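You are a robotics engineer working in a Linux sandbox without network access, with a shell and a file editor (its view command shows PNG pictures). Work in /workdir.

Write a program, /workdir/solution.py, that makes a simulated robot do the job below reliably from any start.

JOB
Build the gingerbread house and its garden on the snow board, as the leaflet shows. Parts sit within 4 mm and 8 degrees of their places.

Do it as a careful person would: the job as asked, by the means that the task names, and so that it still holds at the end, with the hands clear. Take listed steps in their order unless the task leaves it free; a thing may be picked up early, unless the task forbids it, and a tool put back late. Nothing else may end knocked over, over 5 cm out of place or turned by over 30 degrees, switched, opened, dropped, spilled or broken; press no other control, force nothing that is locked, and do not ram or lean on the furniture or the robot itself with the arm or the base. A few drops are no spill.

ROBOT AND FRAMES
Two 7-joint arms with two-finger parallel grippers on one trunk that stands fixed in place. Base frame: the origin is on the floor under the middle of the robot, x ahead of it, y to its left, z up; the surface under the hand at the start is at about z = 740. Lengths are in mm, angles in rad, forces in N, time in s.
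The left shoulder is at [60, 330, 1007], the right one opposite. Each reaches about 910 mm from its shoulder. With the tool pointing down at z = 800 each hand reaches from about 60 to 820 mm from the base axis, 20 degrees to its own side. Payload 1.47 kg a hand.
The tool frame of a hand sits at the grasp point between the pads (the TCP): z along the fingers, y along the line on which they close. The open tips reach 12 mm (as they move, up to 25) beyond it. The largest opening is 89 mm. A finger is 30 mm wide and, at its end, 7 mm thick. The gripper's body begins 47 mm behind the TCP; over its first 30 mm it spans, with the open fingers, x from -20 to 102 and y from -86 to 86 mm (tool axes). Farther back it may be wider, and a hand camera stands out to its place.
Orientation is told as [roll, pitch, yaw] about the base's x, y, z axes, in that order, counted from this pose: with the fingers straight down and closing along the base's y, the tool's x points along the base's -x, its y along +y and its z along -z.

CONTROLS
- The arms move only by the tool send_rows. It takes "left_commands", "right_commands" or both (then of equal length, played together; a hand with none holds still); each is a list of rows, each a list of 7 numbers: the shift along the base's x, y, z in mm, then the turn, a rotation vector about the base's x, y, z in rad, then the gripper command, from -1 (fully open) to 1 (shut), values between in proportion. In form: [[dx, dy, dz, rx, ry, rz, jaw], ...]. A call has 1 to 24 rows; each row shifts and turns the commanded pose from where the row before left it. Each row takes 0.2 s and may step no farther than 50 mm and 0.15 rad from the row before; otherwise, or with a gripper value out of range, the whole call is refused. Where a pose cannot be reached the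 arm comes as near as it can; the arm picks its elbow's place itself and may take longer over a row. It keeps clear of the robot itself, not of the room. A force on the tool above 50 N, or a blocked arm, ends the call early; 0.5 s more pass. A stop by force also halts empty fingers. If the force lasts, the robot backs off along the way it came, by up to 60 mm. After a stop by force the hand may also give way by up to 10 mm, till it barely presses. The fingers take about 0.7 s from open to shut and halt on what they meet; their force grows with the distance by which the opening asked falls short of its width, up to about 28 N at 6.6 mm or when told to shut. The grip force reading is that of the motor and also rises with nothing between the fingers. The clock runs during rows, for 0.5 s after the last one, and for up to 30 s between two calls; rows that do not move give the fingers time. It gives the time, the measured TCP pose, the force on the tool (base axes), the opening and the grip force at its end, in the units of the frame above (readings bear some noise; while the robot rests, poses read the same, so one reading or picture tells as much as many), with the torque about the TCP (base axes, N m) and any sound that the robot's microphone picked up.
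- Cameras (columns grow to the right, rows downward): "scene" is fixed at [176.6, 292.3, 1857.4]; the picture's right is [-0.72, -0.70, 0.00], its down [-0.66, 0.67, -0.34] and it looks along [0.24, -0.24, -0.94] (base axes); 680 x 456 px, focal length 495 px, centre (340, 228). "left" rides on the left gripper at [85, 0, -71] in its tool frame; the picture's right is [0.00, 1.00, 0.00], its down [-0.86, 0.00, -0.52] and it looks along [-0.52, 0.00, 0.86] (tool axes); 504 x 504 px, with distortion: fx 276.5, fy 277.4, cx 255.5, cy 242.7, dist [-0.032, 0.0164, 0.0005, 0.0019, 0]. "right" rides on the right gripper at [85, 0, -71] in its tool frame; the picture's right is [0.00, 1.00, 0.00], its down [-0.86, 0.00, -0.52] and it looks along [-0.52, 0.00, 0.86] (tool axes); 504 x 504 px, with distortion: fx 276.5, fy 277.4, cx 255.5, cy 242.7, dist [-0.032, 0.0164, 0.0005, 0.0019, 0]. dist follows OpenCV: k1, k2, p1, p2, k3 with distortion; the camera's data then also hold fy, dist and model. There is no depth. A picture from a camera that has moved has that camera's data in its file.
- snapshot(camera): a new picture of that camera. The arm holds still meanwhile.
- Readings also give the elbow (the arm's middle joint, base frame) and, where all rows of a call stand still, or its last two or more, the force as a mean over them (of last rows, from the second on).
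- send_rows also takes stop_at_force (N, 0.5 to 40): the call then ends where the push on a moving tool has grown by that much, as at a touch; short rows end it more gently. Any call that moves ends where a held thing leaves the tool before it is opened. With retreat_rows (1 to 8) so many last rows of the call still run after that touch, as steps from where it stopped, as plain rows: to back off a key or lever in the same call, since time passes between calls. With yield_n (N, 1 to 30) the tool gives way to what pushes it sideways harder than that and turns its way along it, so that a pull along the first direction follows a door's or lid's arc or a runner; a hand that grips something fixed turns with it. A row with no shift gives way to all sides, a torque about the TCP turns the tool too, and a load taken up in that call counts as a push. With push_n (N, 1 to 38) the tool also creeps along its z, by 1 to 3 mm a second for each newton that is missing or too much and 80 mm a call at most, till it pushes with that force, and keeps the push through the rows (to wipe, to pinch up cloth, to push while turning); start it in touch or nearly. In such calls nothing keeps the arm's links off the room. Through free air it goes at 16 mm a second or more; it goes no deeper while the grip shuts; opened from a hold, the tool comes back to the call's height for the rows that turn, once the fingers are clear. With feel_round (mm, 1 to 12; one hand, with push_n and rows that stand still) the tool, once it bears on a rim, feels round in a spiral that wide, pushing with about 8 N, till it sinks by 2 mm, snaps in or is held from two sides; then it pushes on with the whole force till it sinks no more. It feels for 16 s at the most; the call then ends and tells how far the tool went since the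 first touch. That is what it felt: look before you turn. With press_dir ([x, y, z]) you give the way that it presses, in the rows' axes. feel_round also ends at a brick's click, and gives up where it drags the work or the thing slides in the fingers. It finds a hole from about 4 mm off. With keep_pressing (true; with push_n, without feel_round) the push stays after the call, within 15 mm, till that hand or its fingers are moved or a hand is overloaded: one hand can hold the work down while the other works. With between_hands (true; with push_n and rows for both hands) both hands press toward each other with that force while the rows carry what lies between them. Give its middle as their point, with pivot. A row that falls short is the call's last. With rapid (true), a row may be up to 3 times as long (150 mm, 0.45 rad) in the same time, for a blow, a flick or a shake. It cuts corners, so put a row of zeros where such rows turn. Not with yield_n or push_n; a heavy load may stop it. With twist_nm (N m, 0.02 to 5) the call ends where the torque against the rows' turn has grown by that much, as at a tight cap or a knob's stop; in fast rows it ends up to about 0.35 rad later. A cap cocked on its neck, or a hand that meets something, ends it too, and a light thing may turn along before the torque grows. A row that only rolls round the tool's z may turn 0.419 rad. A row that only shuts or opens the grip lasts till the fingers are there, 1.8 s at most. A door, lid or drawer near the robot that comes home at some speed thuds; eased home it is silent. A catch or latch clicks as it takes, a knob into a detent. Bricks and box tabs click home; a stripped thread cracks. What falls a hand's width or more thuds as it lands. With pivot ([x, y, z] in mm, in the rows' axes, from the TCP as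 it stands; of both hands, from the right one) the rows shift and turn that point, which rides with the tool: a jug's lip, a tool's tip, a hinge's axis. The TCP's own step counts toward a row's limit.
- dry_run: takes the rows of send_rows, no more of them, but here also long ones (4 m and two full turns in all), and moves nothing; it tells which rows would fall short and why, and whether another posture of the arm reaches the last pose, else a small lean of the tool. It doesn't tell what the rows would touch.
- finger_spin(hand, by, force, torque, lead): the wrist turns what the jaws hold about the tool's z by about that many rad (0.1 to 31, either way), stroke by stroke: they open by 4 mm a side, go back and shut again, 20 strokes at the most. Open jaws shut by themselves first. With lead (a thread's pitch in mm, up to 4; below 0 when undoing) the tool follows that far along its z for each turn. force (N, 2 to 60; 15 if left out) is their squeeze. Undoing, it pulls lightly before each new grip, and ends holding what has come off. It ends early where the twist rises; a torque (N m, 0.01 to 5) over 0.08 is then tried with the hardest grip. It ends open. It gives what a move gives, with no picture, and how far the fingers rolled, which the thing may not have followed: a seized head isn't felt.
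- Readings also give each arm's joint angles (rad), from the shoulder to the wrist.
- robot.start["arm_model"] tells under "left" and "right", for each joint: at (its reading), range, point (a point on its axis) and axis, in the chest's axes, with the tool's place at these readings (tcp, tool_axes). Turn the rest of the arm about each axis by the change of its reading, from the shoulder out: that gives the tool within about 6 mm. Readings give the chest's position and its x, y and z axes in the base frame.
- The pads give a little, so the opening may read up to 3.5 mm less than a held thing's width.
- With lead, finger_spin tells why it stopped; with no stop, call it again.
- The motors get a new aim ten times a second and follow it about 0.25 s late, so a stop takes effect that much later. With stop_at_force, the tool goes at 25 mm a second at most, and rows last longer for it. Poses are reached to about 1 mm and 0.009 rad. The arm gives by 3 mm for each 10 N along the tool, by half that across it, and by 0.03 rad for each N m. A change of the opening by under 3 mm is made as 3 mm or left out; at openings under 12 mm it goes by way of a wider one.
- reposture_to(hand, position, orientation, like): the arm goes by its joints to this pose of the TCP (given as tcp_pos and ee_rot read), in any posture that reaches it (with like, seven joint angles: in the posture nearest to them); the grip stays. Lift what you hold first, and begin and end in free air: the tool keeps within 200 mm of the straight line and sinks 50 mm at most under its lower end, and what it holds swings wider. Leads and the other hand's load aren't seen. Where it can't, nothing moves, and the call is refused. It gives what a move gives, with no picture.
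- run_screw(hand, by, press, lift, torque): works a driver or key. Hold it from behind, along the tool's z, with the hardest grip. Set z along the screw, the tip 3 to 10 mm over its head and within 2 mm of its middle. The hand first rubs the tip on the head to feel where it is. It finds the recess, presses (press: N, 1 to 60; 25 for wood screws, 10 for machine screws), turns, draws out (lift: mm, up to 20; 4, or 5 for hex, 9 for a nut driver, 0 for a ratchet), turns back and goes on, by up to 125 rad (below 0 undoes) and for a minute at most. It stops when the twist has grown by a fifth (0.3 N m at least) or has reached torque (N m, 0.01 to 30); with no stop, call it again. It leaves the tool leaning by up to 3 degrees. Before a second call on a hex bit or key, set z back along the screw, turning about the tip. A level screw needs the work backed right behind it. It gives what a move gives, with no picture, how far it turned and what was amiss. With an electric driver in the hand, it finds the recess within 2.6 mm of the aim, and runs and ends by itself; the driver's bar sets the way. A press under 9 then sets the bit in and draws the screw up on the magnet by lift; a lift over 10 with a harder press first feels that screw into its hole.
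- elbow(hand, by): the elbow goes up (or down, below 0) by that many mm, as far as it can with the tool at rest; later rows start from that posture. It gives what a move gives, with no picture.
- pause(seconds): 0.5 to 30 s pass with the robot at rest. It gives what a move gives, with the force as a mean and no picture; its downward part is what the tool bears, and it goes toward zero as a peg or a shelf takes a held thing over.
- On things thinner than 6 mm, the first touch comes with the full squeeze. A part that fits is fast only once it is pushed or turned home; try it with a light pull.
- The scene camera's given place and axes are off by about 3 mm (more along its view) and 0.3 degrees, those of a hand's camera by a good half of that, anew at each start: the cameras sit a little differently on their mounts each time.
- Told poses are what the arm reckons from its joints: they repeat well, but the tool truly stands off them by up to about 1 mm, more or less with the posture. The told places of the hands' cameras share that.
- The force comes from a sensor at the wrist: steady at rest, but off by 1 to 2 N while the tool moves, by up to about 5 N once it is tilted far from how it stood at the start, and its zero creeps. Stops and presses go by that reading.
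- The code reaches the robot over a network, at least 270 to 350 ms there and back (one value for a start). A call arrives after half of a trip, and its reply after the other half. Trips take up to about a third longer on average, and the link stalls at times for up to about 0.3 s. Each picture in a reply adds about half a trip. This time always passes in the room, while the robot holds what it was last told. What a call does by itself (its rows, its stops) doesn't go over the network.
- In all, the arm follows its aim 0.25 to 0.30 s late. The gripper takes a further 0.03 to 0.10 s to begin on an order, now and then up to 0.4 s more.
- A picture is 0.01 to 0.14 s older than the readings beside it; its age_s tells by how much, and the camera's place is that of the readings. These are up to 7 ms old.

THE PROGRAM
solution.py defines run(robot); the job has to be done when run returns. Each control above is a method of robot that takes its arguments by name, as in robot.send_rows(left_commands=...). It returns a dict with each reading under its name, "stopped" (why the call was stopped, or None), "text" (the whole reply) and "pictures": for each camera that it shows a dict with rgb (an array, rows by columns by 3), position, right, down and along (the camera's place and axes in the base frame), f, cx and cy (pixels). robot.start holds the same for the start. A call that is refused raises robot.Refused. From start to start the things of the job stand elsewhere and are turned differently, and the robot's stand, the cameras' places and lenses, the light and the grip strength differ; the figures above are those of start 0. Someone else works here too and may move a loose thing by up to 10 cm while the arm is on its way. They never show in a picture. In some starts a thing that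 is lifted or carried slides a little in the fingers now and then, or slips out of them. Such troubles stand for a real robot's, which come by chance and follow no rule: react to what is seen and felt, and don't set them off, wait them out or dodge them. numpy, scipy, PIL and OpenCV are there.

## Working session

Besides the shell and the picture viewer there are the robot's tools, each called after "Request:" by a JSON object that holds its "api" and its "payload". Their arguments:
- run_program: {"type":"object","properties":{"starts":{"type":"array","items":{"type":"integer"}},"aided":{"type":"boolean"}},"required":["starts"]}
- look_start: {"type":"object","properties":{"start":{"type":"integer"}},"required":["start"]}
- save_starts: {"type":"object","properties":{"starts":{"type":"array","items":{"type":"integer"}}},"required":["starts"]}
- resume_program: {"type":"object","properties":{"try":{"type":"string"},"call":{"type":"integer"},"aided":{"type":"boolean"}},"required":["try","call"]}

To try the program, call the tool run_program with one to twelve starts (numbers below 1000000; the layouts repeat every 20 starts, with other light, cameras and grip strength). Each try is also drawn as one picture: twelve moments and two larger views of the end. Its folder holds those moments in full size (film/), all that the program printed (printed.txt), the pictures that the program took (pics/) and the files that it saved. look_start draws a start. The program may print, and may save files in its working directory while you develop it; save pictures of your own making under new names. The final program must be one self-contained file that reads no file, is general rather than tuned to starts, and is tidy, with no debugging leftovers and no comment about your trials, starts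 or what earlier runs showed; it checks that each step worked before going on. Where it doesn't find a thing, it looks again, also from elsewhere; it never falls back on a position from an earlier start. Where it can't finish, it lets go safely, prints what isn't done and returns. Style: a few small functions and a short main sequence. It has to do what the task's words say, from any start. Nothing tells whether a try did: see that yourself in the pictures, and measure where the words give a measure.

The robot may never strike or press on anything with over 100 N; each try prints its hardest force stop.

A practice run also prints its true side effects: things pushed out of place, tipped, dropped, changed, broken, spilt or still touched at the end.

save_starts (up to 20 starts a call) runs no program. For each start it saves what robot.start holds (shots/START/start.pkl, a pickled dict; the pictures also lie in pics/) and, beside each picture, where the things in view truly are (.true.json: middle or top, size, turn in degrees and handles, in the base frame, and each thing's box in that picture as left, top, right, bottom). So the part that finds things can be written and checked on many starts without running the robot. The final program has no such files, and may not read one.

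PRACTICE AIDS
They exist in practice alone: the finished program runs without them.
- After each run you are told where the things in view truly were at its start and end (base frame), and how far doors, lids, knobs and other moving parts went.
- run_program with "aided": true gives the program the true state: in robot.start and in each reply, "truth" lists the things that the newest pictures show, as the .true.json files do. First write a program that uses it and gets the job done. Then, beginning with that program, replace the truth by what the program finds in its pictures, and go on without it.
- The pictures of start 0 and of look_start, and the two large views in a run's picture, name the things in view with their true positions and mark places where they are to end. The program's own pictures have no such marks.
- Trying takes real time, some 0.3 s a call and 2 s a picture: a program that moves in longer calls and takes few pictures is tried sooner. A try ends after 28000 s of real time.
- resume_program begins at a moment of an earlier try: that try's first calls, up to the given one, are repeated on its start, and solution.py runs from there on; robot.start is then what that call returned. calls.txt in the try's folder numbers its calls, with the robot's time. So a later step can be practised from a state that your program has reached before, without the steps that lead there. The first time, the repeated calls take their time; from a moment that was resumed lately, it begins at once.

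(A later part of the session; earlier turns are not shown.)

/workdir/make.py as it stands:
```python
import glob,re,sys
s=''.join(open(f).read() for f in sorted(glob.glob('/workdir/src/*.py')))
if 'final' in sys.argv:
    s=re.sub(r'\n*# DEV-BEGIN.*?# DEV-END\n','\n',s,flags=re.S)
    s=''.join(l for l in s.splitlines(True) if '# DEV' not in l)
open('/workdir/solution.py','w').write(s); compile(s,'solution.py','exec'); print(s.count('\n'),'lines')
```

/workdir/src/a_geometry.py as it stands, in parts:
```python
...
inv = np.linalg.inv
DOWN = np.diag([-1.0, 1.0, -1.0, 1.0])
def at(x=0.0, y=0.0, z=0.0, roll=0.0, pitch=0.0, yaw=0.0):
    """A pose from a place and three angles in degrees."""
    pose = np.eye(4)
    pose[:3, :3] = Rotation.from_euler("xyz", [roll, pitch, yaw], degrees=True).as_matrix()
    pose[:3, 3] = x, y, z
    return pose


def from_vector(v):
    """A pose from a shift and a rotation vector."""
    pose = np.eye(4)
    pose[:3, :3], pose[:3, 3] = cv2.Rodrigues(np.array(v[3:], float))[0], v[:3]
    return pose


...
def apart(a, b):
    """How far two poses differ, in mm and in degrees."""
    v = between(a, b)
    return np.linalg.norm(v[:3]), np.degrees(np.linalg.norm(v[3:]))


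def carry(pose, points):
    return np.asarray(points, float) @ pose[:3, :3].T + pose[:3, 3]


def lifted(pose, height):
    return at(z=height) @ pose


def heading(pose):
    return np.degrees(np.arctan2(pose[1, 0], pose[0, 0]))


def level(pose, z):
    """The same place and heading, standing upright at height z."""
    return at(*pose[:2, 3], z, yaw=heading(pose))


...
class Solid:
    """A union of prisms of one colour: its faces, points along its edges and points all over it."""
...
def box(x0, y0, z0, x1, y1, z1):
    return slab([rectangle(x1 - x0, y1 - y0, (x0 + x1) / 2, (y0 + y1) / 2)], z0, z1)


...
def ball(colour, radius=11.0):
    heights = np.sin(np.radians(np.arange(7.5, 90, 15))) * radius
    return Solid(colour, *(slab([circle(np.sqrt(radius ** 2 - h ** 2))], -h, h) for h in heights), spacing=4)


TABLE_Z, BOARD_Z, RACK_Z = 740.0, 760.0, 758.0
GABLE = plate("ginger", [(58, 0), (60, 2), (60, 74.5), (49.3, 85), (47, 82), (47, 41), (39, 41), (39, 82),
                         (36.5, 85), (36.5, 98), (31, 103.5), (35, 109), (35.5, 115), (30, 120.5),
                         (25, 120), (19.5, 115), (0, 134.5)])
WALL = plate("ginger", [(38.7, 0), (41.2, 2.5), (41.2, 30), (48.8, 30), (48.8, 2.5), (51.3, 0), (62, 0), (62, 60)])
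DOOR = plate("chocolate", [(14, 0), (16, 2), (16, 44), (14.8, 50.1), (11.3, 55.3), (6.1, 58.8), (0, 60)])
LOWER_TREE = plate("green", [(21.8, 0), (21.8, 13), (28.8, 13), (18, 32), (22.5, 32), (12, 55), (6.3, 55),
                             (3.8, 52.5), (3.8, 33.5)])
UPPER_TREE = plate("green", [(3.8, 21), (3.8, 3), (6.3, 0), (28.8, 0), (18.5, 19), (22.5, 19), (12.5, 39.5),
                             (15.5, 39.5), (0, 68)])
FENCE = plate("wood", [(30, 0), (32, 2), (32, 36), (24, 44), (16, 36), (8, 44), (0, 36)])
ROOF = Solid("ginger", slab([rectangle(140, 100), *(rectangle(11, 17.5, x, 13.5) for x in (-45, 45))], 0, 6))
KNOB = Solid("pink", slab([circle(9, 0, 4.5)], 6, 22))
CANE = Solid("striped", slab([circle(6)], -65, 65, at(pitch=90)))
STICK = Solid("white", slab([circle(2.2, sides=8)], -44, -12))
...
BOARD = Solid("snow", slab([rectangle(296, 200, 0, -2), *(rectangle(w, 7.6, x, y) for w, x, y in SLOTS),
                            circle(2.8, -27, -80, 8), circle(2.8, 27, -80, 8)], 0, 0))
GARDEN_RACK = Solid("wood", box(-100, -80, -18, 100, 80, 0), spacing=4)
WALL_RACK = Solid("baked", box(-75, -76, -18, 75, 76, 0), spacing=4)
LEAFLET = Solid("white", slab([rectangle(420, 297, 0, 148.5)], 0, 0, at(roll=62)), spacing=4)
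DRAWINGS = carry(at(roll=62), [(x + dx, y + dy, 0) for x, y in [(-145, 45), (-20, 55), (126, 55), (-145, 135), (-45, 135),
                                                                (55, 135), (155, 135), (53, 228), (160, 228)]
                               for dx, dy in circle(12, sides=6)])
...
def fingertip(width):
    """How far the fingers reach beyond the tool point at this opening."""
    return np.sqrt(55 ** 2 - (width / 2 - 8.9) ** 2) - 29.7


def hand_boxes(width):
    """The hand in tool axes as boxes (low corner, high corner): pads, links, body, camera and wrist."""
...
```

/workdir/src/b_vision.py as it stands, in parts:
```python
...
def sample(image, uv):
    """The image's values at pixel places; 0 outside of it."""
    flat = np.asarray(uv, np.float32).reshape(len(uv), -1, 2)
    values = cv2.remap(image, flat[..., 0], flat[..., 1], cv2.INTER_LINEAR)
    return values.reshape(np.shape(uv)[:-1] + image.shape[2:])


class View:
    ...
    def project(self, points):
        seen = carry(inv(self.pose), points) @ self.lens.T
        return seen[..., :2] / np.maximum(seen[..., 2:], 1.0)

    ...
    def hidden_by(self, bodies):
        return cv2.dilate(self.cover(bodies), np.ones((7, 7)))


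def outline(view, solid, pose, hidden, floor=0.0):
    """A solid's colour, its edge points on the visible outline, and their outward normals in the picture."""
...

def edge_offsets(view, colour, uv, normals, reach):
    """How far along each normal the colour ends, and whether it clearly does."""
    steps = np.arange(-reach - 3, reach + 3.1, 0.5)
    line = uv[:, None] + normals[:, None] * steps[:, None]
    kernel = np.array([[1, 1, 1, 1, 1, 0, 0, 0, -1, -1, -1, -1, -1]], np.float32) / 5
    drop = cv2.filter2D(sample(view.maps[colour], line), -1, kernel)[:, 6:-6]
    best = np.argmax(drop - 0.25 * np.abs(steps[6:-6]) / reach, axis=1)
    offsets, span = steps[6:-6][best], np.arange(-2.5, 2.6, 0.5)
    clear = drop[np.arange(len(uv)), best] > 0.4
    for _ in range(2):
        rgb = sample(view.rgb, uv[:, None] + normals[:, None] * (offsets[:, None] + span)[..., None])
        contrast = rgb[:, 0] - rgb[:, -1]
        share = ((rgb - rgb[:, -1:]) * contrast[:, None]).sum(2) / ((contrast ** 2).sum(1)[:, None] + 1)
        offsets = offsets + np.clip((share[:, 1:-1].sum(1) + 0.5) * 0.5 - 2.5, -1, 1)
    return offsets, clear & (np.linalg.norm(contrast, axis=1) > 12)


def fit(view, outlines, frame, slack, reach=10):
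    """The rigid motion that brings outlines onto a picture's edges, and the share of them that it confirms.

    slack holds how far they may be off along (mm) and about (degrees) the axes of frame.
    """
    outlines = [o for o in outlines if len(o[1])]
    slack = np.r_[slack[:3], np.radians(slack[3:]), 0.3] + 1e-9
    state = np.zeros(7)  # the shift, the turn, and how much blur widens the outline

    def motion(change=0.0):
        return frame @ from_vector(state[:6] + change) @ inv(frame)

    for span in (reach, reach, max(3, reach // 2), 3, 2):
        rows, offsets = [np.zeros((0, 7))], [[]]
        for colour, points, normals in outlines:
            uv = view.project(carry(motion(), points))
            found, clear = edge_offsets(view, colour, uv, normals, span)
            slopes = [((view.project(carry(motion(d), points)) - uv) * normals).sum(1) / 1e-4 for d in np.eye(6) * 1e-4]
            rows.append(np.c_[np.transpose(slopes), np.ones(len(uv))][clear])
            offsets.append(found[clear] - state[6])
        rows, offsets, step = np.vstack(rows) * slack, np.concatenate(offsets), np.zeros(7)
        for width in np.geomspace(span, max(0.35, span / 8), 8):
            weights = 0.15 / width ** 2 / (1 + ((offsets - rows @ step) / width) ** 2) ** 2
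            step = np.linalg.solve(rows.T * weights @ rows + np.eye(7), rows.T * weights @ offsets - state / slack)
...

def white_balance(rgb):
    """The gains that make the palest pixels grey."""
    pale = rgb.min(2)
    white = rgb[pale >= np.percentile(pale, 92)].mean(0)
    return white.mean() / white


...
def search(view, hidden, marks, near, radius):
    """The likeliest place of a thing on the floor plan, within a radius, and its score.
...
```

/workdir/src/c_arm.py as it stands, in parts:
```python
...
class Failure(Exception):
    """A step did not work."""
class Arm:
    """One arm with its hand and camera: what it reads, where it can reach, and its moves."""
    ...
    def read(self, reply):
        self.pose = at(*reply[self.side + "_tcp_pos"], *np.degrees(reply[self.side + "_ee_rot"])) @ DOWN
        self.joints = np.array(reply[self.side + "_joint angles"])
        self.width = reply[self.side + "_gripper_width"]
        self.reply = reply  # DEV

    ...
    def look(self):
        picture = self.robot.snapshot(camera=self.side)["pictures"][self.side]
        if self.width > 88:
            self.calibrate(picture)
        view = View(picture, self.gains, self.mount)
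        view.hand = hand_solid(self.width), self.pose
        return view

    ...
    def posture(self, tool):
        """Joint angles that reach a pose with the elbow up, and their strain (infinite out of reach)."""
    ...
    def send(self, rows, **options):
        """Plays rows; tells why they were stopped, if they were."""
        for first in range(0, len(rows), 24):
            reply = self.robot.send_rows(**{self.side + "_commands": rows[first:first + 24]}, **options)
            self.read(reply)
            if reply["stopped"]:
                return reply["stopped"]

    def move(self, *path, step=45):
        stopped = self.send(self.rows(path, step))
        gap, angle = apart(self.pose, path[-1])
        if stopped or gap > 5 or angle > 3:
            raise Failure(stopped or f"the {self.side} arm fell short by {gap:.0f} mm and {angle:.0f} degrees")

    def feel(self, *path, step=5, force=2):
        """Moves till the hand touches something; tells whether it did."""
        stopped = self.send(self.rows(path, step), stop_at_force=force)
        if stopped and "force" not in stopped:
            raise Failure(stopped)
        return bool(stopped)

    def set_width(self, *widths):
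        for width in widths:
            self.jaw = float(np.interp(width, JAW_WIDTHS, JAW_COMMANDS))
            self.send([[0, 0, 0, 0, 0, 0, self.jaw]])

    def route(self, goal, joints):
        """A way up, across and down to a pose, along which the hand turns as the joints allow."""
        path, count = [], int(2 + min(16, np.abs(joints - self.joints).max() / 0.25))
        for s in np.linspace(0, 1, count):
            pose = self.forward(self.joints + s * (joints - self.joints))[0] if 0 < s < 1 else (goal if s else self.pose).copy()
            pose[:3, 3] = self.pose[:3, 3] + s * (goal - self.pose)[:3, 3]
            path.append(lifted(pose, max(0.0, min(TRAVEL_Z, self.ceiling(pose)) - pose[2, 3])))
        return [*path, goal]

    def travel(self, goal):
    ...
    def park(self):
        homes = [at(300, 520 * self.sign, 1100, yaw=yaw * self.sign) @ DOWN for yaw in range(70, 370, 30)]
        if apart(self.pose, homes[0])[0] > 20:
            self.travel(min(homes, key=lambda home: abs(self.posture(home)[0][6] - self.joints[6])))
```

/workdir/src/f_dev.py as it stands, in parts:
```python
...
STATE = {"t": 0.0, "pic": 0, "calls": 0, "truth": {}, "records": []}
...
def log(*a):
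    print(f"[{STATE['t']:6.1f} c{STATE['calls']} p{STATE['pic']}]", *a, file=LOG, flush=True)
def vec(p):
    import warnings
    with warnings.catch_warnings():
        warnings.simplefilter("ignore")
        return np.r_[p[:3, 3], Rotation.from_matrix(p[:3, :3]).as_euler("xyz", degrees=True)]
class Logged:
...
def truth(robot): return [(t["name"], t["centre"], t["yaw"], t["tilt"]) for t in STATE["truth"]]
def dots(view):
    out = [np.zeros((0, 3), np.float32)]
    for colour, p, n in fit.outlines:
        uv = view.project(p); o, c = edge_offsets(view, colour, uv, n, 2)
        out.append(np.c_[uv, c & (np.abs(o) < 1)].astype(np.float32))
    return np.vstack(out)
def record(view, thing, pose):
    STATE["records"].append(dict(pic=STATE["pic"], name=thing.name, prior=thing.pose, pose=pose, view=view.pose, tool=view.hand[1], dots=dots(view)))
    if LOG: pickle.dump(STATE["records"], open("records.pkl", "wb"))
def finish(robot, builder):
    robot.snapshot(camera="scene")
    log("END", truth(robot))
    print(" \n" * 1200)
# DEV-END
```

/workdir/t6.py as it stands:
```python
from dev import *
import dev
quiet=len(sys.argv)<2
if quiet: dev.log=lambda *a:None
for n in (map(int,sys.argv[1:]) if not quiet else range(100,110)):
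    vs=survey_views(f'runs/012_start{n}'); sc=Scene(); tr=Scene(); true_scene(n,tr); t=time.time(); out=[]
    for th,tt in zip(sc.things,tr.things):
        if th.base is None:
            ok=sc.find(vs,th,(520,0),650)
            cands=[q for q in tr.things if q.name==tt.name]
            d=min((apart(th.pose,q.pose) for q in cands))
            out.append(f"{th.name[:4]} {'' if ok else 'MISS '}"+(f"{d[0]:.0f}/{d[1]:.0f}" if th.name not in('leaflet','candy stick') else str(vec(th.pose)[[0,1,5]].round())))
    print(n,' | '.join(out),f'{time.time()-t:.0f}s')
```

View /workdir/tmp/a.png

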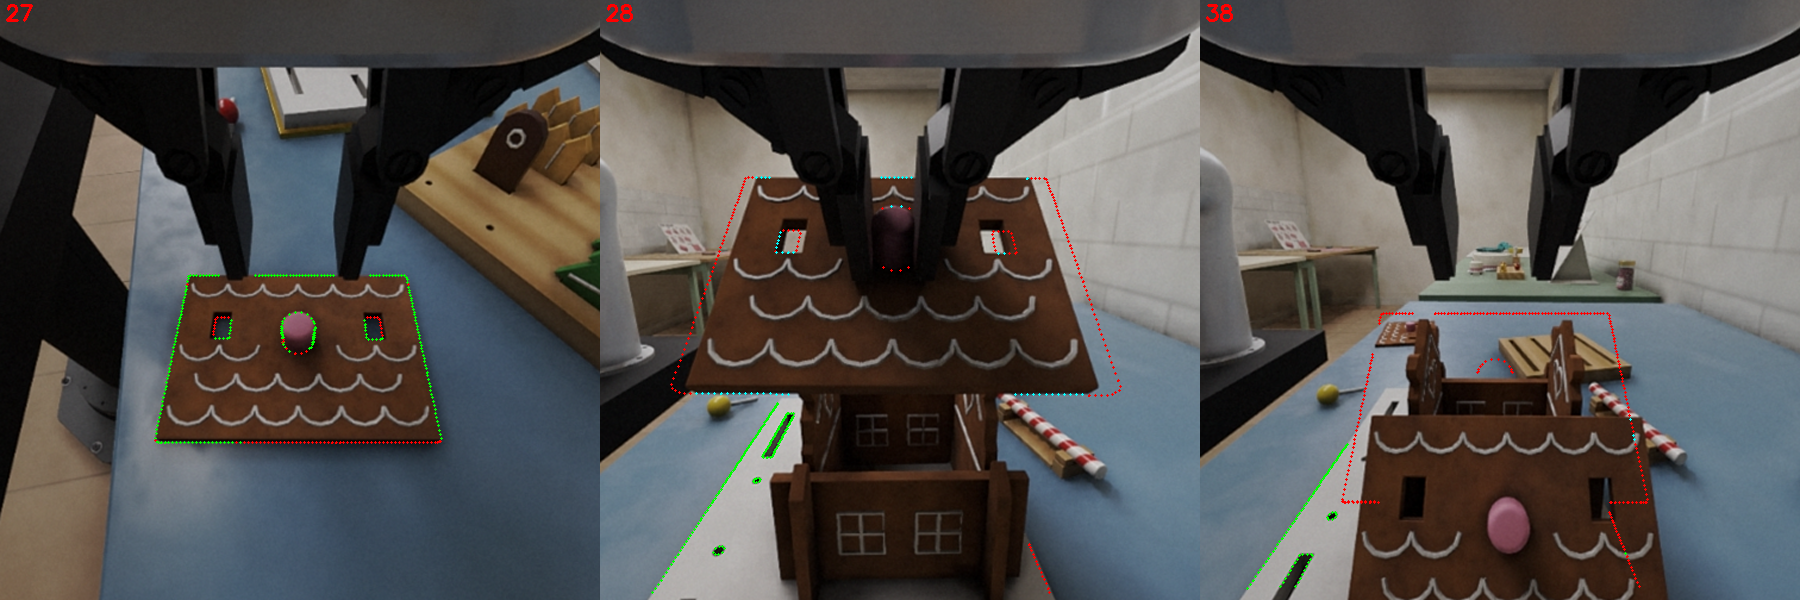

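```bash
cd /workdir
python3 - <<'E'
p='src/b_vision.py'; s=open(p).read()
a=s.index('def edge_offsets('); b=s.index('def white_balance(')
s=s[:a]+'''def edge_offsets(view, colour, uv, normals, reach):
    """How far along each normal the colour ends, and whether it clearly does.  Close by, any edge will do."""
    steps = np.arange(-reach - 3, reach + 3.1, 0.5)
    line = uv[:, None] + normals[:, None] * steps[:, None]
    kernel = np.array([[1, 1, 1, 1, 1, 0, 0, 0, -1, -1, -1, -1, -1]], np.float32) / 5
    drop = cv2.filter2D(sample(view.maps[colour], line), -1, kernel)[:, 6:-6]
    if reach <= 3:
        change = cv2.filter2D(np.log(sample(view.rgb, line) + 8), -1, kernel)[:, 6:-6]
        drop = np.maximum(drop, 0.8 * np.tanh(2.5 * np.linalg.norm(change, axis=2)))
    best = np.argmax(drop - 0.25 * np.abs(steps[6:-6]) / max(reach, 6), axis=1)
    offsets, span = steps[6:-6][best], np.arange(-2.5, 2.6, 0.5)
    clear = drop[np.arange(len(uv)), best] > 0.4
    for _ in range(2):
        rgb = sample(view.rgb, uv[:, None] + normals[:, None] * (offsets[:, None] + span)[..., None])
        contrast = rgb[:, 0] - rgb[:, -1]
        share = ((rgb - rgb[:, -1:]) * contrast[:, None]).sum(2) / ((contrast ** 2).sum(1)[:, None] + 1)
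        offsets = offsets + np.clip((share[:, 1:-1].sum(1) + 0.5) * 0.5 - 2.5, -1, 1)
    return offsets, clear & (np.linalg.norm(contrast, axis=1) > 10)


def fit(view, outlines, frame, slack, reach=10, squash=0.0):
    """The rigid motion that brings outlines onto a picture's edges, and the share of them that it confirms.

    slack holds how far they may be off along (mm) and about (degrees) the axes of frame,
    and squash by what part they may have given along its y.
    """
    outlines = [o for o in outlines if len(o[1])]
    slack = np.r_[slack[:3], np.radians(slack[3:]), squash, 0.3] + 1e-9
    state = np.zeros(8)  # the shift, the turn, the squash, and how much blur widens the outline

    def pixels(points, state):
        return view.project(carry(frame @ from_vector(state[:6]) @ np.diag([1, 1 + state[6], 1, 1]) @ inv(frame), points))

    for span in (reach, reach, max(3, reach // 2), 3, 2):
        rows, offsets = [np.zeros((0, 8))], [[]]
        for colour, points, normals in outlines:
            uv = pixels(points, state)
            found, clear = edge_offsets(view, colour, uv, normals, span)
            slopes = [((pixels(points, state + d) - uv) * normals).sum(1) / 1e-4 for d in np.eye(7, 8) * 1e-4]
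            rows.append(np.c_[np.transpose(slopes), np.ones(len(uv))][clear])
            offsets.append(found[clear] - state[7])
        rows, offsets, step = np.vstack(rows) * slack, np.concatenate(offsets), np.zeros(8)
        for width in np.geomspace(span, max(0.35, span / 8), 8):
            weights = 0.15 / width ** 2 / (1 + ((offsets - rows @ step) / width) ** 2) ** 2
            step = np.linalg.solve(rows.T * weights @ rows + np.eye(8), rows.T * weights @ offsets - state / slack)
        state += step * slack
    fit.state, fit.total, fit.outlines = state, sum(len(o[1]) for o in outlines), [(c, pixels(p, state), n) for c, p, n in outlines]  # DEV
    confirmed = (np.abs(offsets - rows @ step) < 1).sum()
    return frame @ from_vector(state[:6]) @ inv(frame), confirmed / max(sum(len(o[1]) for o in outlines), 30)


'''+s[b:]
open(p,'w').write(s)

p='src/f_dev.py'; s=open(p).read()
s=s.replace('''    for colour, p, n in fit.outlines:
        uv = view.project(p); o, c''','''    for colour, uv, n in fit.outlines:
        o, c''')
s=s.replace('''def finish(''','''TRUE_NAME = {"gable": "gable wall", "wall": "side wall", "door": "chocolate door panel", "fence": "biscuit fence", "lower tree": "lower tree piece", "upper tree": "upper tree piece"}
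def error(part):
    name = TRUE_NAME.get(part.name, TRUE_NAME.get(part.name.split()[-1], part.name))
    pts = np.vstack([s.points for s in part.solids]); mid = carry(part.pose, (pts.min(0) + pts.max(0)) / 2)
    ts = [t for t in STATE["truth"] if t["name"] == name]
    if not ts: return "true: -"
    t = min(ts, key=lambda t: np.linalg.norm(t["centre"] - mid))
    return f"true: {(part.pose[:3, :3].T @ (t['centre'] - mid)).round(1)} yaw {(t['yaw'] - heading(part.pose) + 90) % 180 - 90:.0f} tilt {t['tilt']}/{np.degrees(np.arccos(part.pose[2, 2])):.0f}"
def finish(''')
s=s.replace('''    log("END", truth(robot))''','''    log("END", truth(robot))
    pickle.dump(STATE["truth"], open("end.pkl", "wb"))''')
open(p,'w').write(s)

p='src/c_arm.py'; s=open(p).read()
s=s.replace('''        self.width = reply[self.side + "_gripper_width"]
''','''        self.width, self.pinch = reply[self.side + "_gripper_width"], reply[self.side + "_gripper_force"]
''')
s=s.replace('''    def feel(self, *path, step=5, force=2):
        """Moves till the hand touches something; tells whether it did."""
        stopped = self.send(self.rows(path, step), stop_at_force=force)
''','''    def feel(self, goal, step=5, force=2, **options):
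        """Moves till the hand touches something; tells whether it did."""
        stopped = self.send(self.rows([goal], step), stop_at_force=force, **options)
''')
s=s.replace('''    def route(''','''    def grip(self, width, force):
        """Closes on a thing of this width, no further than that force needs; tells whether it holds it."""
        for more in (0.8, 1.5, 2.2):
            self.set_width(width + 4, width - more - force / 4.2)
            log(f"   grip {more} width {self.width} force {self.pinch}")  # DEV
            if self.pinch > 0.7 * force:
                return abs(self.width - width) < 2.5
        return False

    def route(''')
open(p,'w').write(s)
E
cat > src/d_things.py <<'E'


# ---------------------------------------------------------------- the things of the job

class Thing:
    """A thing with its pose relative to its base: the board, a rack, an arm, or None for the table.

    signs holds, by colour, further points of it that help to tell it from other things.
    """

    def __init__(self, name, solids, local, base=None, **signs):
        self.name, self.solids, self.local, self.base, self.signs = name, solids, local, base, signs
        self.found = base is not None

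    @property
    def pose(self):
        return self.local if self.base is None else self.base.pose @ self.local

    @property
    def middle(self):
        return carry(self.pose, self.solids[0].middle)

    def put(self, pose, base):
        self.base, self.local = base, pose if base is None else inv(base.pose) @ pose


class Part(Thing):
    """A thing to be built in.

    It may stand at any of goals on the board, and goes in against its own z, by depth.
    """

    def __init__(self, name, solids, local, base, grips, goals, depth, **signs):
        super().__init__(name, solids, local, base, **signs)
        self.grips, self.goals, self.depth = grips, goals, depth


class Grip:
    """A way to hold a part: the tool's pose in the part's frame, the opening and the force.

    The fingertips are at a spot on the part; drawback tells how much less the grip is liked.
    """

    def __init__(self, width, force, spot, yaw, lean=0, drawback=0.0, shift=at()):
        self.width, self.force, self.drawback = width, force, drawback
        self.tool = at(*spot, pitch=lean, yaw=yaw) @ DOWN @ at(z=-fingertip(width)) @ shift


def face_grips(height):
    return [Grip(6, 12, (0, 0, height), yaw, lean, abs(lean) / 100) for yaw in (0, 180) for lean in (0, -20, 20)]


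def edge_grips(width, out, leans):
    return [Grip(width, 8, (0, side * out * np.sign(lean), 17.5 + 15.7 * np.sin(np.radians(abs(lean)))),
                 90 * side, lean, 0.15 * rank) for side in (-1, 1) for rank, lean in enumerate(leans)]


def ball_grips(leans):
    """Grips on a lying lollipop's ball with the corner of the pads that is nearest to the table."""
    return [Grip(22, 5, (0, 0, 0), 0, -lean, abs(lean - 40) / 100, at(x=9.5 * (lean < 70), z=7)) for lean in leans]


def both_ways(pose):
    return [pose, pose @ at(yaw=180)]


LYING = at(z=TABLE_Z + 11, pitch=78)


def parts_in_order(wall_rack, garden_rack):
    """The parts as the leaflet lists them; the board's x points right and its y to the back."""
    def racked(name, solid, rack, x, y, grips, goal, depth=12):
        return Part(name, [solid], at(x, y, -11), rack, grips, both_ways(goal), depth)

    def roof(side):
        goal = at(0, 23, 122.5, yaw=90 * side) @ at(roll=45) @ at(y=-47.5)
        grips = [Grip(18, 4.5, (0, 4.5, 8.5), yaw, 0, yaw % 180 / 60) for yaw in (0, 90, 180, 270)]
        return Part("roof panel", [ROOF, KNOB], at(z=TABLE_Z), None, grips, [goal], 12)

    def lollipop(colour, x):
        return Part(colour + " lollipop", [ball(colour), STICK], LYING, None, ball_grips((30, 39, 50, 62)),
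                    [at(x, -80, 32, yaw=yaw) for yaw in range(0, 360, 15)], 12)

    return [
        racked("back gable", GABLE, wall_rack, 0, 19, face_grips(104), at(0, 68, -12)),
        racked("front gable", GABLE, wall_rack, 0, 57, face_grips(104), at(0, -22, -12)),
        racked("right wall", WALL, wall_rack, 0, -57, face_grips(38), at(43, 23, 0, yaw=90), 73),
        racked("left wall", WALL, wall_rack, 0, -19, face_grips(38), at(-43, 23, 0, yaw=90), 73),
        racked("door", DOOR, garden_rack, -55, -20, edge_grips(32, 7, (40, 28, -25)), at(0, -35, -12)),
        roof(-1), roof(1),
        Part("candy stick", [CANE], at(z=758), None, [Grip(12, 8, (0, 0, -3.5), yaw) for yaw in (0, 180)],
             both_ways(at(0, 23, 131, yaw=90)), 0, rosy=CANE.inside),
        *(racked("lower tree", LOWER_TREE, garden_rack, 50, y, face_grips(33), at(x, -22, -12))
          for x, y in ((-113, -60), (113, -20))),
        *(racked("upper tree", UPPER_TREE, garden_rack, 50, y, face_grips(46), at(x, -22, 1, yaw=90), 42)
          for x, y in ((-113, 20), (113, 60))),
        *(racked("fence", FENCE, garden_rack, -55, y, edge_grips(64, 0, (35, 0, -15)), at(x, -82, -12))
          for x, y in ((-85, 20), (85, 60))),
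        lollipop("red", -27), lollipop("yellow", 27)]
E
cat > src/e_job.py <<'E'


# ---------------------------------------------------------------- finding things

LOOSE, IN_RACK, ON_BOARD = [8, 8, 1, 0.2, 0.2, 5], [1, 0.7, 0.5, 0.7, 0.5, 0.5], [2, 2, 3, 3, 3, 3]
IN_HAND, SLIPPED = [0.1, 0.1, 0.1, 0.4, 0.1, 0.7], [4, 0.1, 4, 1, 6, 3]


class Scene:
    """Where the things are, as far as the pictures have shown."""

    def __init__(self):
        self.board = Thing("snow board", [BOARD], at(z=BOARD_Z))
        racks = [Thing("wall rack", [WALL_RACK], at(z=RACK_Z)), Thing("garden rack", [GARDEN_RACK], at(z=RACK_Z))]
        leaflet = Thing("leaflet", [LEAFLET], at(z=TABLE_Z), printed=DRAWINGS,
                        blue=[(x, -12, 0) for x in range(-220, 221, 10)])
        self.parts = parts_in_order(*racks)
        self.things = [self.board, *racks, leaflet, *self.parts]

    def known(self, but=None):
        return [t for t in self.things if t is not but and (t.base if isinstance(t.base, Thing) else t).found]

    def outlines(self, view, thing):
        """A thing's outlines, without what the hand and other parts hide or may be taken for."""
        def in_front(other):
            rays = carry(other.pose, other.solids[0].inside) - view.pose[:3, 3]
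            lengths, ray = np.linalg.norm(rays, axis=1), thing.middle - view.pose[:3, 3]
            return lengths[np.argmax(rays @ ray / lengths)] < np.linalg.norm(ray)

        parts = [t for t in self.known(but=thing) if isinstance(t, Part) and (
            not isinstance(thing, Part) or in_front(t) or t.solids[0].colour == thing.solids[0].colour)]
        hidden = view.hidden_by([view.hand, *((s, t.pose) for t in parts for s in t.solids)])
        floor = BOARD_Z + 1 if isinstance(thing, Part) and thing.base else 0.0
        return [outline(view, solid, thing.pose, hidden, floor) for solid in thing.solids]

    def marks(self, thing):
        """Points of a thing and of what stands on it by colour, and points of the table around it."""
        plan, marks = inv(level(thing.pose, 0)), {}
        for t in [thing, *(p for p in self.parts if p.base is thing)]:
            for colour, points in [*((s.colour, s.inside) for s in t.solids), *t.signs.items()]:
                marks.setdefault(colour, []).extend(carry(plan @ t.pose, points))
        own = carry(plan @ thing.pose, thing.solids[0].points)
        low, high = own.min(0) - 14, own.max(0) + 14
        marks.setdefault("blue", Solid("blue", box(*low[:2], TABLE_Z + 8, *high[:2], TABLE_Z + 8)).points)
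        return {colour: np.random.default_rng(0).permutation(points)[:80] for colour, points in marks.items()}

    def measure(self, view, thing, slack):
        """Fits a thing near its known pose; gives the share of its outline that shows, and the new pose."""
        group = [thing, *(p for p in self.parts if p.base is thing is not self.board)]
        held = isinstance(thing.base, Arm)
        frame = thing.base.pose @ at(z=15) if held else level(thing.pose, thing.pose[2, 3])
        outlines = [o for t in group for o in self.outlines(view, t)]
        motion, share = fit(view, outlines, frame, slack, squash=0.03 * held)
        return share, motion @ thing.pose

    def trial(self, view, thing, pose, slack):
        """Like measure, but from a rough pose; what is known of the thing stays as it is."""
        before = thing.local
        for _ in range(2):
            thing.put(pose, thing.base)
            share, pose = self.measure(view, thing, slack)
        thing.local = before
        return share, pose

    def confirm(self, view, thing, slack):
        """Measures a thing near where it should be; tells whether the picture shows it there."""
        share, pose = self.measure(view, thing, slack)
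        log(f"   fit {thing.name} d {vec(inv(thing.pose) @ pose)} share {share:.2f} n {fit.total}", error(thing) if isinstance(thing, Part) else "")  # DEV
        record(view, thing, pose)  # DEV
        if share > 0.45:
            thing.put(pose, thing.base)
        return share > 0.45

    def find(self, views, thing, near, radius):
        """Searches pictures for a thing that lies on the table; tells whether it was found."""
        thing.found, results = False, []
        others = [(s, t.pose) for t in self.known() if t is not self.board or not isinstance(thing, Part)
                  for s in t.solids]
        marks, attitude, thing.found = self.marks(thing), inv(level(thing.pose, 0)) @ thing.pose, True
        for view in views:
            place, score = search(view, view.hidden_by([view.hand, *others]), marks, near, radius)
            share, pose = best(self.trial(view, thing, place @ at(yaw=yaw) @ attitude, LOOSE) for yaw in (0, 90, 180, 270))
            log(f"   find {thing.name} {vec(pose)} score {score:.2f} share {share:.2f}")  # DEV
            results.append((score ** 3 * share, pose))
        score, pose = best(results)
        thing.found = score > 0.12
        if thing.found:
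            thing.local = pose
        return thing.found

    def clearance(self, tool, width, but):
        """The least gap between a hand and the things around it, at a pose and on the way up from it."""
        points = np.vstack([carry(t.pose, np.r_[s.points[::2], s.inside[::2]]) for t in self.known(but) for s in t.solids])
        points = points[np.linalg.norm(points - tool[:3, 3], axis=1) < 330]
        points = np.vstack([carry(inv(lifted(tool, height)), points) for height in (0, 25, 50)])
        boxes = hand_boxes(width)[:, None]
        gaps = np.linalg.norm(np.maximum(0, np.maximum(boxes[..., :3] - points, points - boxes[..., 3:])), axis=2)
        body = carry(tool, Solid("black", *(box(*b) for b in boxes[4:, 0]), spacing=500).points)
        return gaps.min(initial=body[:, 2].min() - TABLE_Z - 15)


def best(results):
    return max(results, key=lambda result: result[0])


# ---------------------------------------------------------------- building

SIDESTEPS = sorted(((x, y) for x in (0, 1.1, -1.1, 2.2, -2.2) for y in (0, 0.7, -0.7, 1.4, -1.4)),
                   key=lambda step: np.hypot(*step))[:17]


class Builder:
    """Carries the parts to the board."""

    def __init__(self, robot):
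        self.arms, self.scene, self.free_spots = [Arm(robot, "left"), Arm(robot, "right")], Scene(), []

    def use(self, arm):
        for other in self.arms:
            if other is not arm:
                other.park()

    def overview(self, arm, x, y):
        self.use(arm)
        if all(part.base is not arm for part in self.scene.parts):
            arm.set_width(89)
        arm.travel(at(x, y * arm.sign, 1180, yaw=12 * arm.sign) @ DOWN)
        return arm.look()

    def survey(self):
        """Finds what is missing on the table, from further places if need be."""
        for x, y in ((375, 170), (500, 330), (300, 100)):
            views = [self.overview(arm, x, y) for arm in self.arms[::-1]]
            for thing in self.scene.things:
                if not thing.found:
                    self.scene.find(views, thing, (520, 0), 650)
            if all(thing.found for thing in self.scene.things):
                break

    def cost(self, arm, part, tool, width):
        strain = arm.posture(tool)[1] + arm.posture(lifted(tool, 70))[1]
        gap = self.scene.clearance(tool, width + 8, part) if strain < np.inf else 0
        return strain + np.exp(-gap / 3) if gap > 1 else np.inf

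    def plan(self, part, source, grips, goals):
        """The cost, arm, grip and goal that suit both ends of a part's way best."""
        options = [(np.inf, None, None, None)]
        for arm in self.arms:
            for grip in grips:
                taking = self.cost(arm, part, source @ grip.tool, grip.width) + grip.drawback
                if taking < min(option[0] for option in options):
                    options += [(taking + self.cost(arm, part, goal @ grip.tool, grip.width), arm, grip, goal)
                                for goal in goals]
        return min(options, key=lambda option: option[0])

    def locate(self, arm, thing):
        """Measures a loose thing from where the hand is, searching for it if need be; tells whether it stayed."""
        expected, view = thing.pose, arm.look()
        if self.scene.confirm(view, thing, LOOSE) or self.scene.find([view], thing, thing.middle[:2], 130):
            return view if max(apart(expected, thing.pose)) < 15 else None
        self.survey()
        if not thing.found:
            raise Failure(f"the {thing.name} is not to be seen")

    def approach(self, part, grips, goals):
        """Brings a hand over a part, till the part is seen where the hand expects it."""
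        for _ in range(4):
            board = self.scene.board.pose
            cost, arm, grip, goal = self.plan(part, part.pose, grips, [board @ goal for goal in goals])
            if arm is None:
                raise Failure("no grip reaches both its place and its goal")
            log(f"  plan {part.name}: {arm.side} cost {cost:.2f} grip {vec(grip.tool @ DOWN)} goal {vec(inv(board) @ goal)}")  # DEV
            self.use(arm)
            arm.set_width(grip.width + 14)
            arm.travel(lifted(part.pose @ grip.tool, 70))
            view = self.locate(arm, part.base or part)
            if view:
                if part.base:
                    self.scene.confirm(view, part, IN_RACK)
                return arm, grip, inv(board) @ goal
        raise Failure("it does not stay in place")

    def pick(self, arm, part, grip):
        tool = part.pose @ grip.tool
        arm.move(lifted(tool, 45))
        if arm.feel(tool, force=3):
            raise Failure("the fingers met something on the way down")
        arm.move(tool)
        if not arm.grip(grip.width, grip.force):
            raise Failure("the fingers missed it")
        if part.solids[0] is ROOF:
            self.free_spots.append(part.middle[:2])
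        part.base, part.local = arm, inv(grip.tool)
        arm.move(lifted(arm.pose, 16), step=4)

    def check_hold(self, view, part, held):
        """Measures a part in the hand; gives how it is held, which is another way only if it has slipped."""
        part.local = held
        share, pose = self.scene.measure(view, part, IN_HAND)
        log(f"   hand {part.name} d {vec(inv(part.pose) @ pose)} sq {fit.state[6]:.3f} share {share:.2f} n {fit.total} pinch {part.base.pinch}", error(part))  # DEV
        record(view, part, pose)  # DEV
        other, slipped = self.scene.trial(view, part, part.pose, SLIPPED)
        log(f"   wide {part.name} d {vec(inv(part.pose) @ slipped)} share {other:.2f}")  # DEV
        if other > max(0.5, share + 0.3):
            part.put(slipped, part.base)
            return part.local
        if share > 0.45:
            part.put(pose, part.base)
        return held

    def insert(self, arm, part, base, goal, depth, force):
        """Lowers a held part into its place on the board or in a rack, feeling around if it stands on the rim."""
        def tool(height, aside=(0, 0)):
            return base.pose @ goal @ at(*aside, height) @ inv(part.local)

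        for _ in range(3):
            arm.travel(lifted(tool(depth + 6), 60))
            view = self.locate(arm, base)
            if view:
                break
        held = self.check_hold(view or arm.look(), part, part.local)
        arm.move(lifted(tool(depth + 6), 25))
        if arm.feel(tool(depth + 6)):
            raise Failure("it met something on the way down")
        for aside in SIDESTEPS:
            view = arm.look()
            self.scene.confirm(view, base, [1.5, 1.5, 0.7, 0.2, 0.2, 0.7])
            held = self.check_hold(view, part, held)
            arm.move(tool(depth + 2.5, aside))
            if not arm.feel(tool(depth - 4, aside), step=1.5):
                arm.feel(tool(-6, aside), step=3, force=force, yield_n=1.2)
            log(f"   aside {aside} at {vec(inv(base.pose @ goal) @ part.pose)} F {arm.reply[arm.side + '_contact_force']}")  # DEV
            if (inv(base.pose @ goal) @ part.pose)[2, 3] < 5:
                return
            arm.move(tool(depth + 6, aside), step=8)
        raise Failure("it does not go in")

    def lay_down(self, arm, part, pose):
        tool = pose @ inv(part.local)
        arm.travel(lifted(tool, 40))
        arm.feel(lifted(tool, -3), step=3)

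    def release(self, arm, part, base):
        part.put(part.pose, base)
        arm.set_width(arm.width + 9)
        arm.move(arm.pose @ at(z=-30) if part.solids[0] is ROOF else lifted(arm.pose, 30), step=10)
        arm.move(lifted(arm.pose, 40))

    def turn_round(self, part):
        """Lays a lollipop anew where a roof panel lay, so that a leaning hand can take it."""
        board = self.scene.board.pose
        places = [at(*spot, yaw=yaw) @ LYING for spot in self.free_spots for yaw in range(0, 360, 45)]
        costs = [self.plan(part, place, part.grips[1:2], [board @ goal for goal in part.goals[::2]])[0] for place in places]
        goals = [inv(board) @ place for place, cost in zip(places, costs) if cost < min(costs) + 1]
        arm, grip, goal = self.approach(part, ball_grips([78]) + [Grip(22, 5, (0, 0, 0), 180, 78, 0, at(z=7))], goals)
        self.pick(arm, part, grip)
        self.lay_down(arm, part, board @ goal)
        self.release(arm, part, None)

    def build(self, part):
        board = self.scene.board
        if STICK in part.solids and self.plan(part, part.pose, part.grips, [board.pose @ g for g in part.goals])[0] > 4:
            self.turn_round(part)
        arm, grip, goal = self.approach(part, part.grips, part.goals)
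        home = part.base, part.local
        self.pick(arm, part, grip)
        try:
            self.insert(arm, part, board, goal, part.depth, 1 + grip.force / 3)
        except Failure as trouble:
            log("   FAIL insert", trouble, arm.pinch, arm.width)  # DEV
            if arm.pinch > 1.5 and home[0]:
                self.insert(arm, part, *home, 11, 3)
            elif arm.pinch > 1.5:
                self.lay_down(arm, part, home[1])
            self.release(arm, part, home[0])
            raise
        self.release(arm, part, board)
        view = arm.look()
        part.local = goal
        self.scene.confirm(view, board, LOOSE)
        self.scene.confirm(view, part, ON_BOARD)

    def retreat(self):
        for arm in self.arms:
            for part in self.scene.parts:
                if part.base is arm:
                    self.release(arm, part, None)
            if arm.pose[2, 3] < 950:
                arm.set_width(min(89, arm.width + 9))
                arm.feel(lifted(arm.pose, 70), step=10, force=10)


def run(robot):
    robot = Logged(robot)  # DEV
    builder = Builder(robot)
    builder.survey()
    roofs = [p for p in builder.scene.parts if p.solids[0] is ROOF]
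    if (roofs[0].middle[1] > roofs[1].middle[1]) != (builder.scene.board.pose[1, 0] < 0):
        roofs[0].goals, roofs[1].goals = roofs[1].goals, roofs[0].goals
    for part in builder.scene.parts:
        for _ in range(2):
            log(f"== {part.name}")  # DEV
            try:
                builder.build(part)
                break
            except (Failure, robot.Refused) as trouble:
                print(f"The {part.name} is not built in: {trouble}")
                log("   FAIL", trouble, truth(robot))  # DEV
                builder.retreat()
    for arm in builder.arms:
        arm.park()
    finish(robot, builder)  # DEV
E
python3 make.py; python3 t6.py; cat t4.py
```

```text
972 lines
100 snow 1/0 | wall 2/1 | gard 1/1 | leaf [ 703. -104.  -92.] | roof 1/0 | roof 2/1 | cand [ 591.  171. -109.] | red  2/2 | yell 1/4 6s
101 snow 2/0 | wall 2/0 | gard 3/0 | leaf [ 753. -184.  -85.] | roof 1/0 | roof 1/0 | cand [ 615. -101.  -69.] | red  2/3 | yell 4/13 7s
102 snow 2/0 | wall 2/0 | gard 2/0 | leaf [ 693. -155. -101.] | roof 2/0 | roof 1/0 | cand [584.  79. -84.] | red  1/177 | yell 2/0 6s
103 snow 1/0 | wall 2/0 | gard 2/0 | leaf [ 806. -175.  -79.] | roof 2/0 | roof 1/0 | cand [703.  74. -61.] | red  2/3 | yell 2/12 6s
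104 snow 3/0 | wall 1/1 | gard 2/0 | leaf [750. -81. -98.] | roof 2/0 | roof 1/0 | cand [652.  83. -74.] | red  2/3 | yell 1/2 7s
105 snow 2/0 | wall 2/0 | gard 2/0 | leaf [ 731. -137.  -97.] | roof 2/0 | roof 1/0 | cand [640. 135. -74.] | red  1/2 | yell 1/2 5s
106 snow 5/0 | wall 3/1 | gard 6/0 | leaf [ 728. -208.  -90.] | roof 2/1 | roof 2/0 | cand [674. -61. -80.] | red  2/3 | yell MISS 820/95 6s
107 snow 3/0 | wall 3/0 | gard 2/0 | leaf [ 646. -130.  -91.] | roof 2/0 | roof 3/0 | cand [606.   5. -91.] | red  2/3 | yell 2/1 7s
108 snow 1/0 | wall 2/1 | gard 4/0 | leaf [ 764.  -38. -102.] | roof 3/0 | roof 1/0 | cand [626. 218. -76.] | red  2/2 | yell 1/2 6s
109 snow 1/0 | wall 3/0 | gard 3/0 | leaf [ 845. -119.  -85.] | roof 2/1 | roof 3/0 | cand [724.  43. 121.] | red  2/9 | yell 3/6 7s
from dev import *
import __main__
quiet=[]
for n in map(int,sys.argv[1:]) if len(sys.argv)>1 else range(20):
    B=Builder(Fake(n)); t=time.time()
    try: true_scene(n,B.scene)
    except Exception as e: print(n,'layout incomplete',repr(e)); continue
    roofs=[p for p in B.scene.parts if p.solids[0] is ROOF]
    if (roofs[0].middle[1] > roofs[1].middle[1]) != (B.scene.board.pose[1, 0] < 0): roofs[0].goals, roofs[1].goals = roofs[1].goals, roofs[0].goals
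    out=[]
    import dev; msgs=[]; dev.log=lambda *a: msgs.append(a[0])
    for p in B.scene.parts:
        try:
            arm,hold,goal=B.plan(p); c=float(msgs[-1].split('cost ')[1].split()[0]); i=[k for k,g in enumerate(p.grips) if g is hold][0]
            out.append(f'{arm.side[0].upper()}{i}:{c:.1f}')
            if len(sys.argv)>1: print(msgs[-1],arm.posture(p.pose@hold)[0],arm.posture(B.scene.board.pose@goal@hold)[0])
        except Failure: out.append('FAIL-'+p.name); goal=p.goals[0]
        p.base,p.local=B.scene.board,goal
    print(n,vec(B.scene.board.pose)[[0,1,5]],' '.join(out),round(time.time()-t))
```

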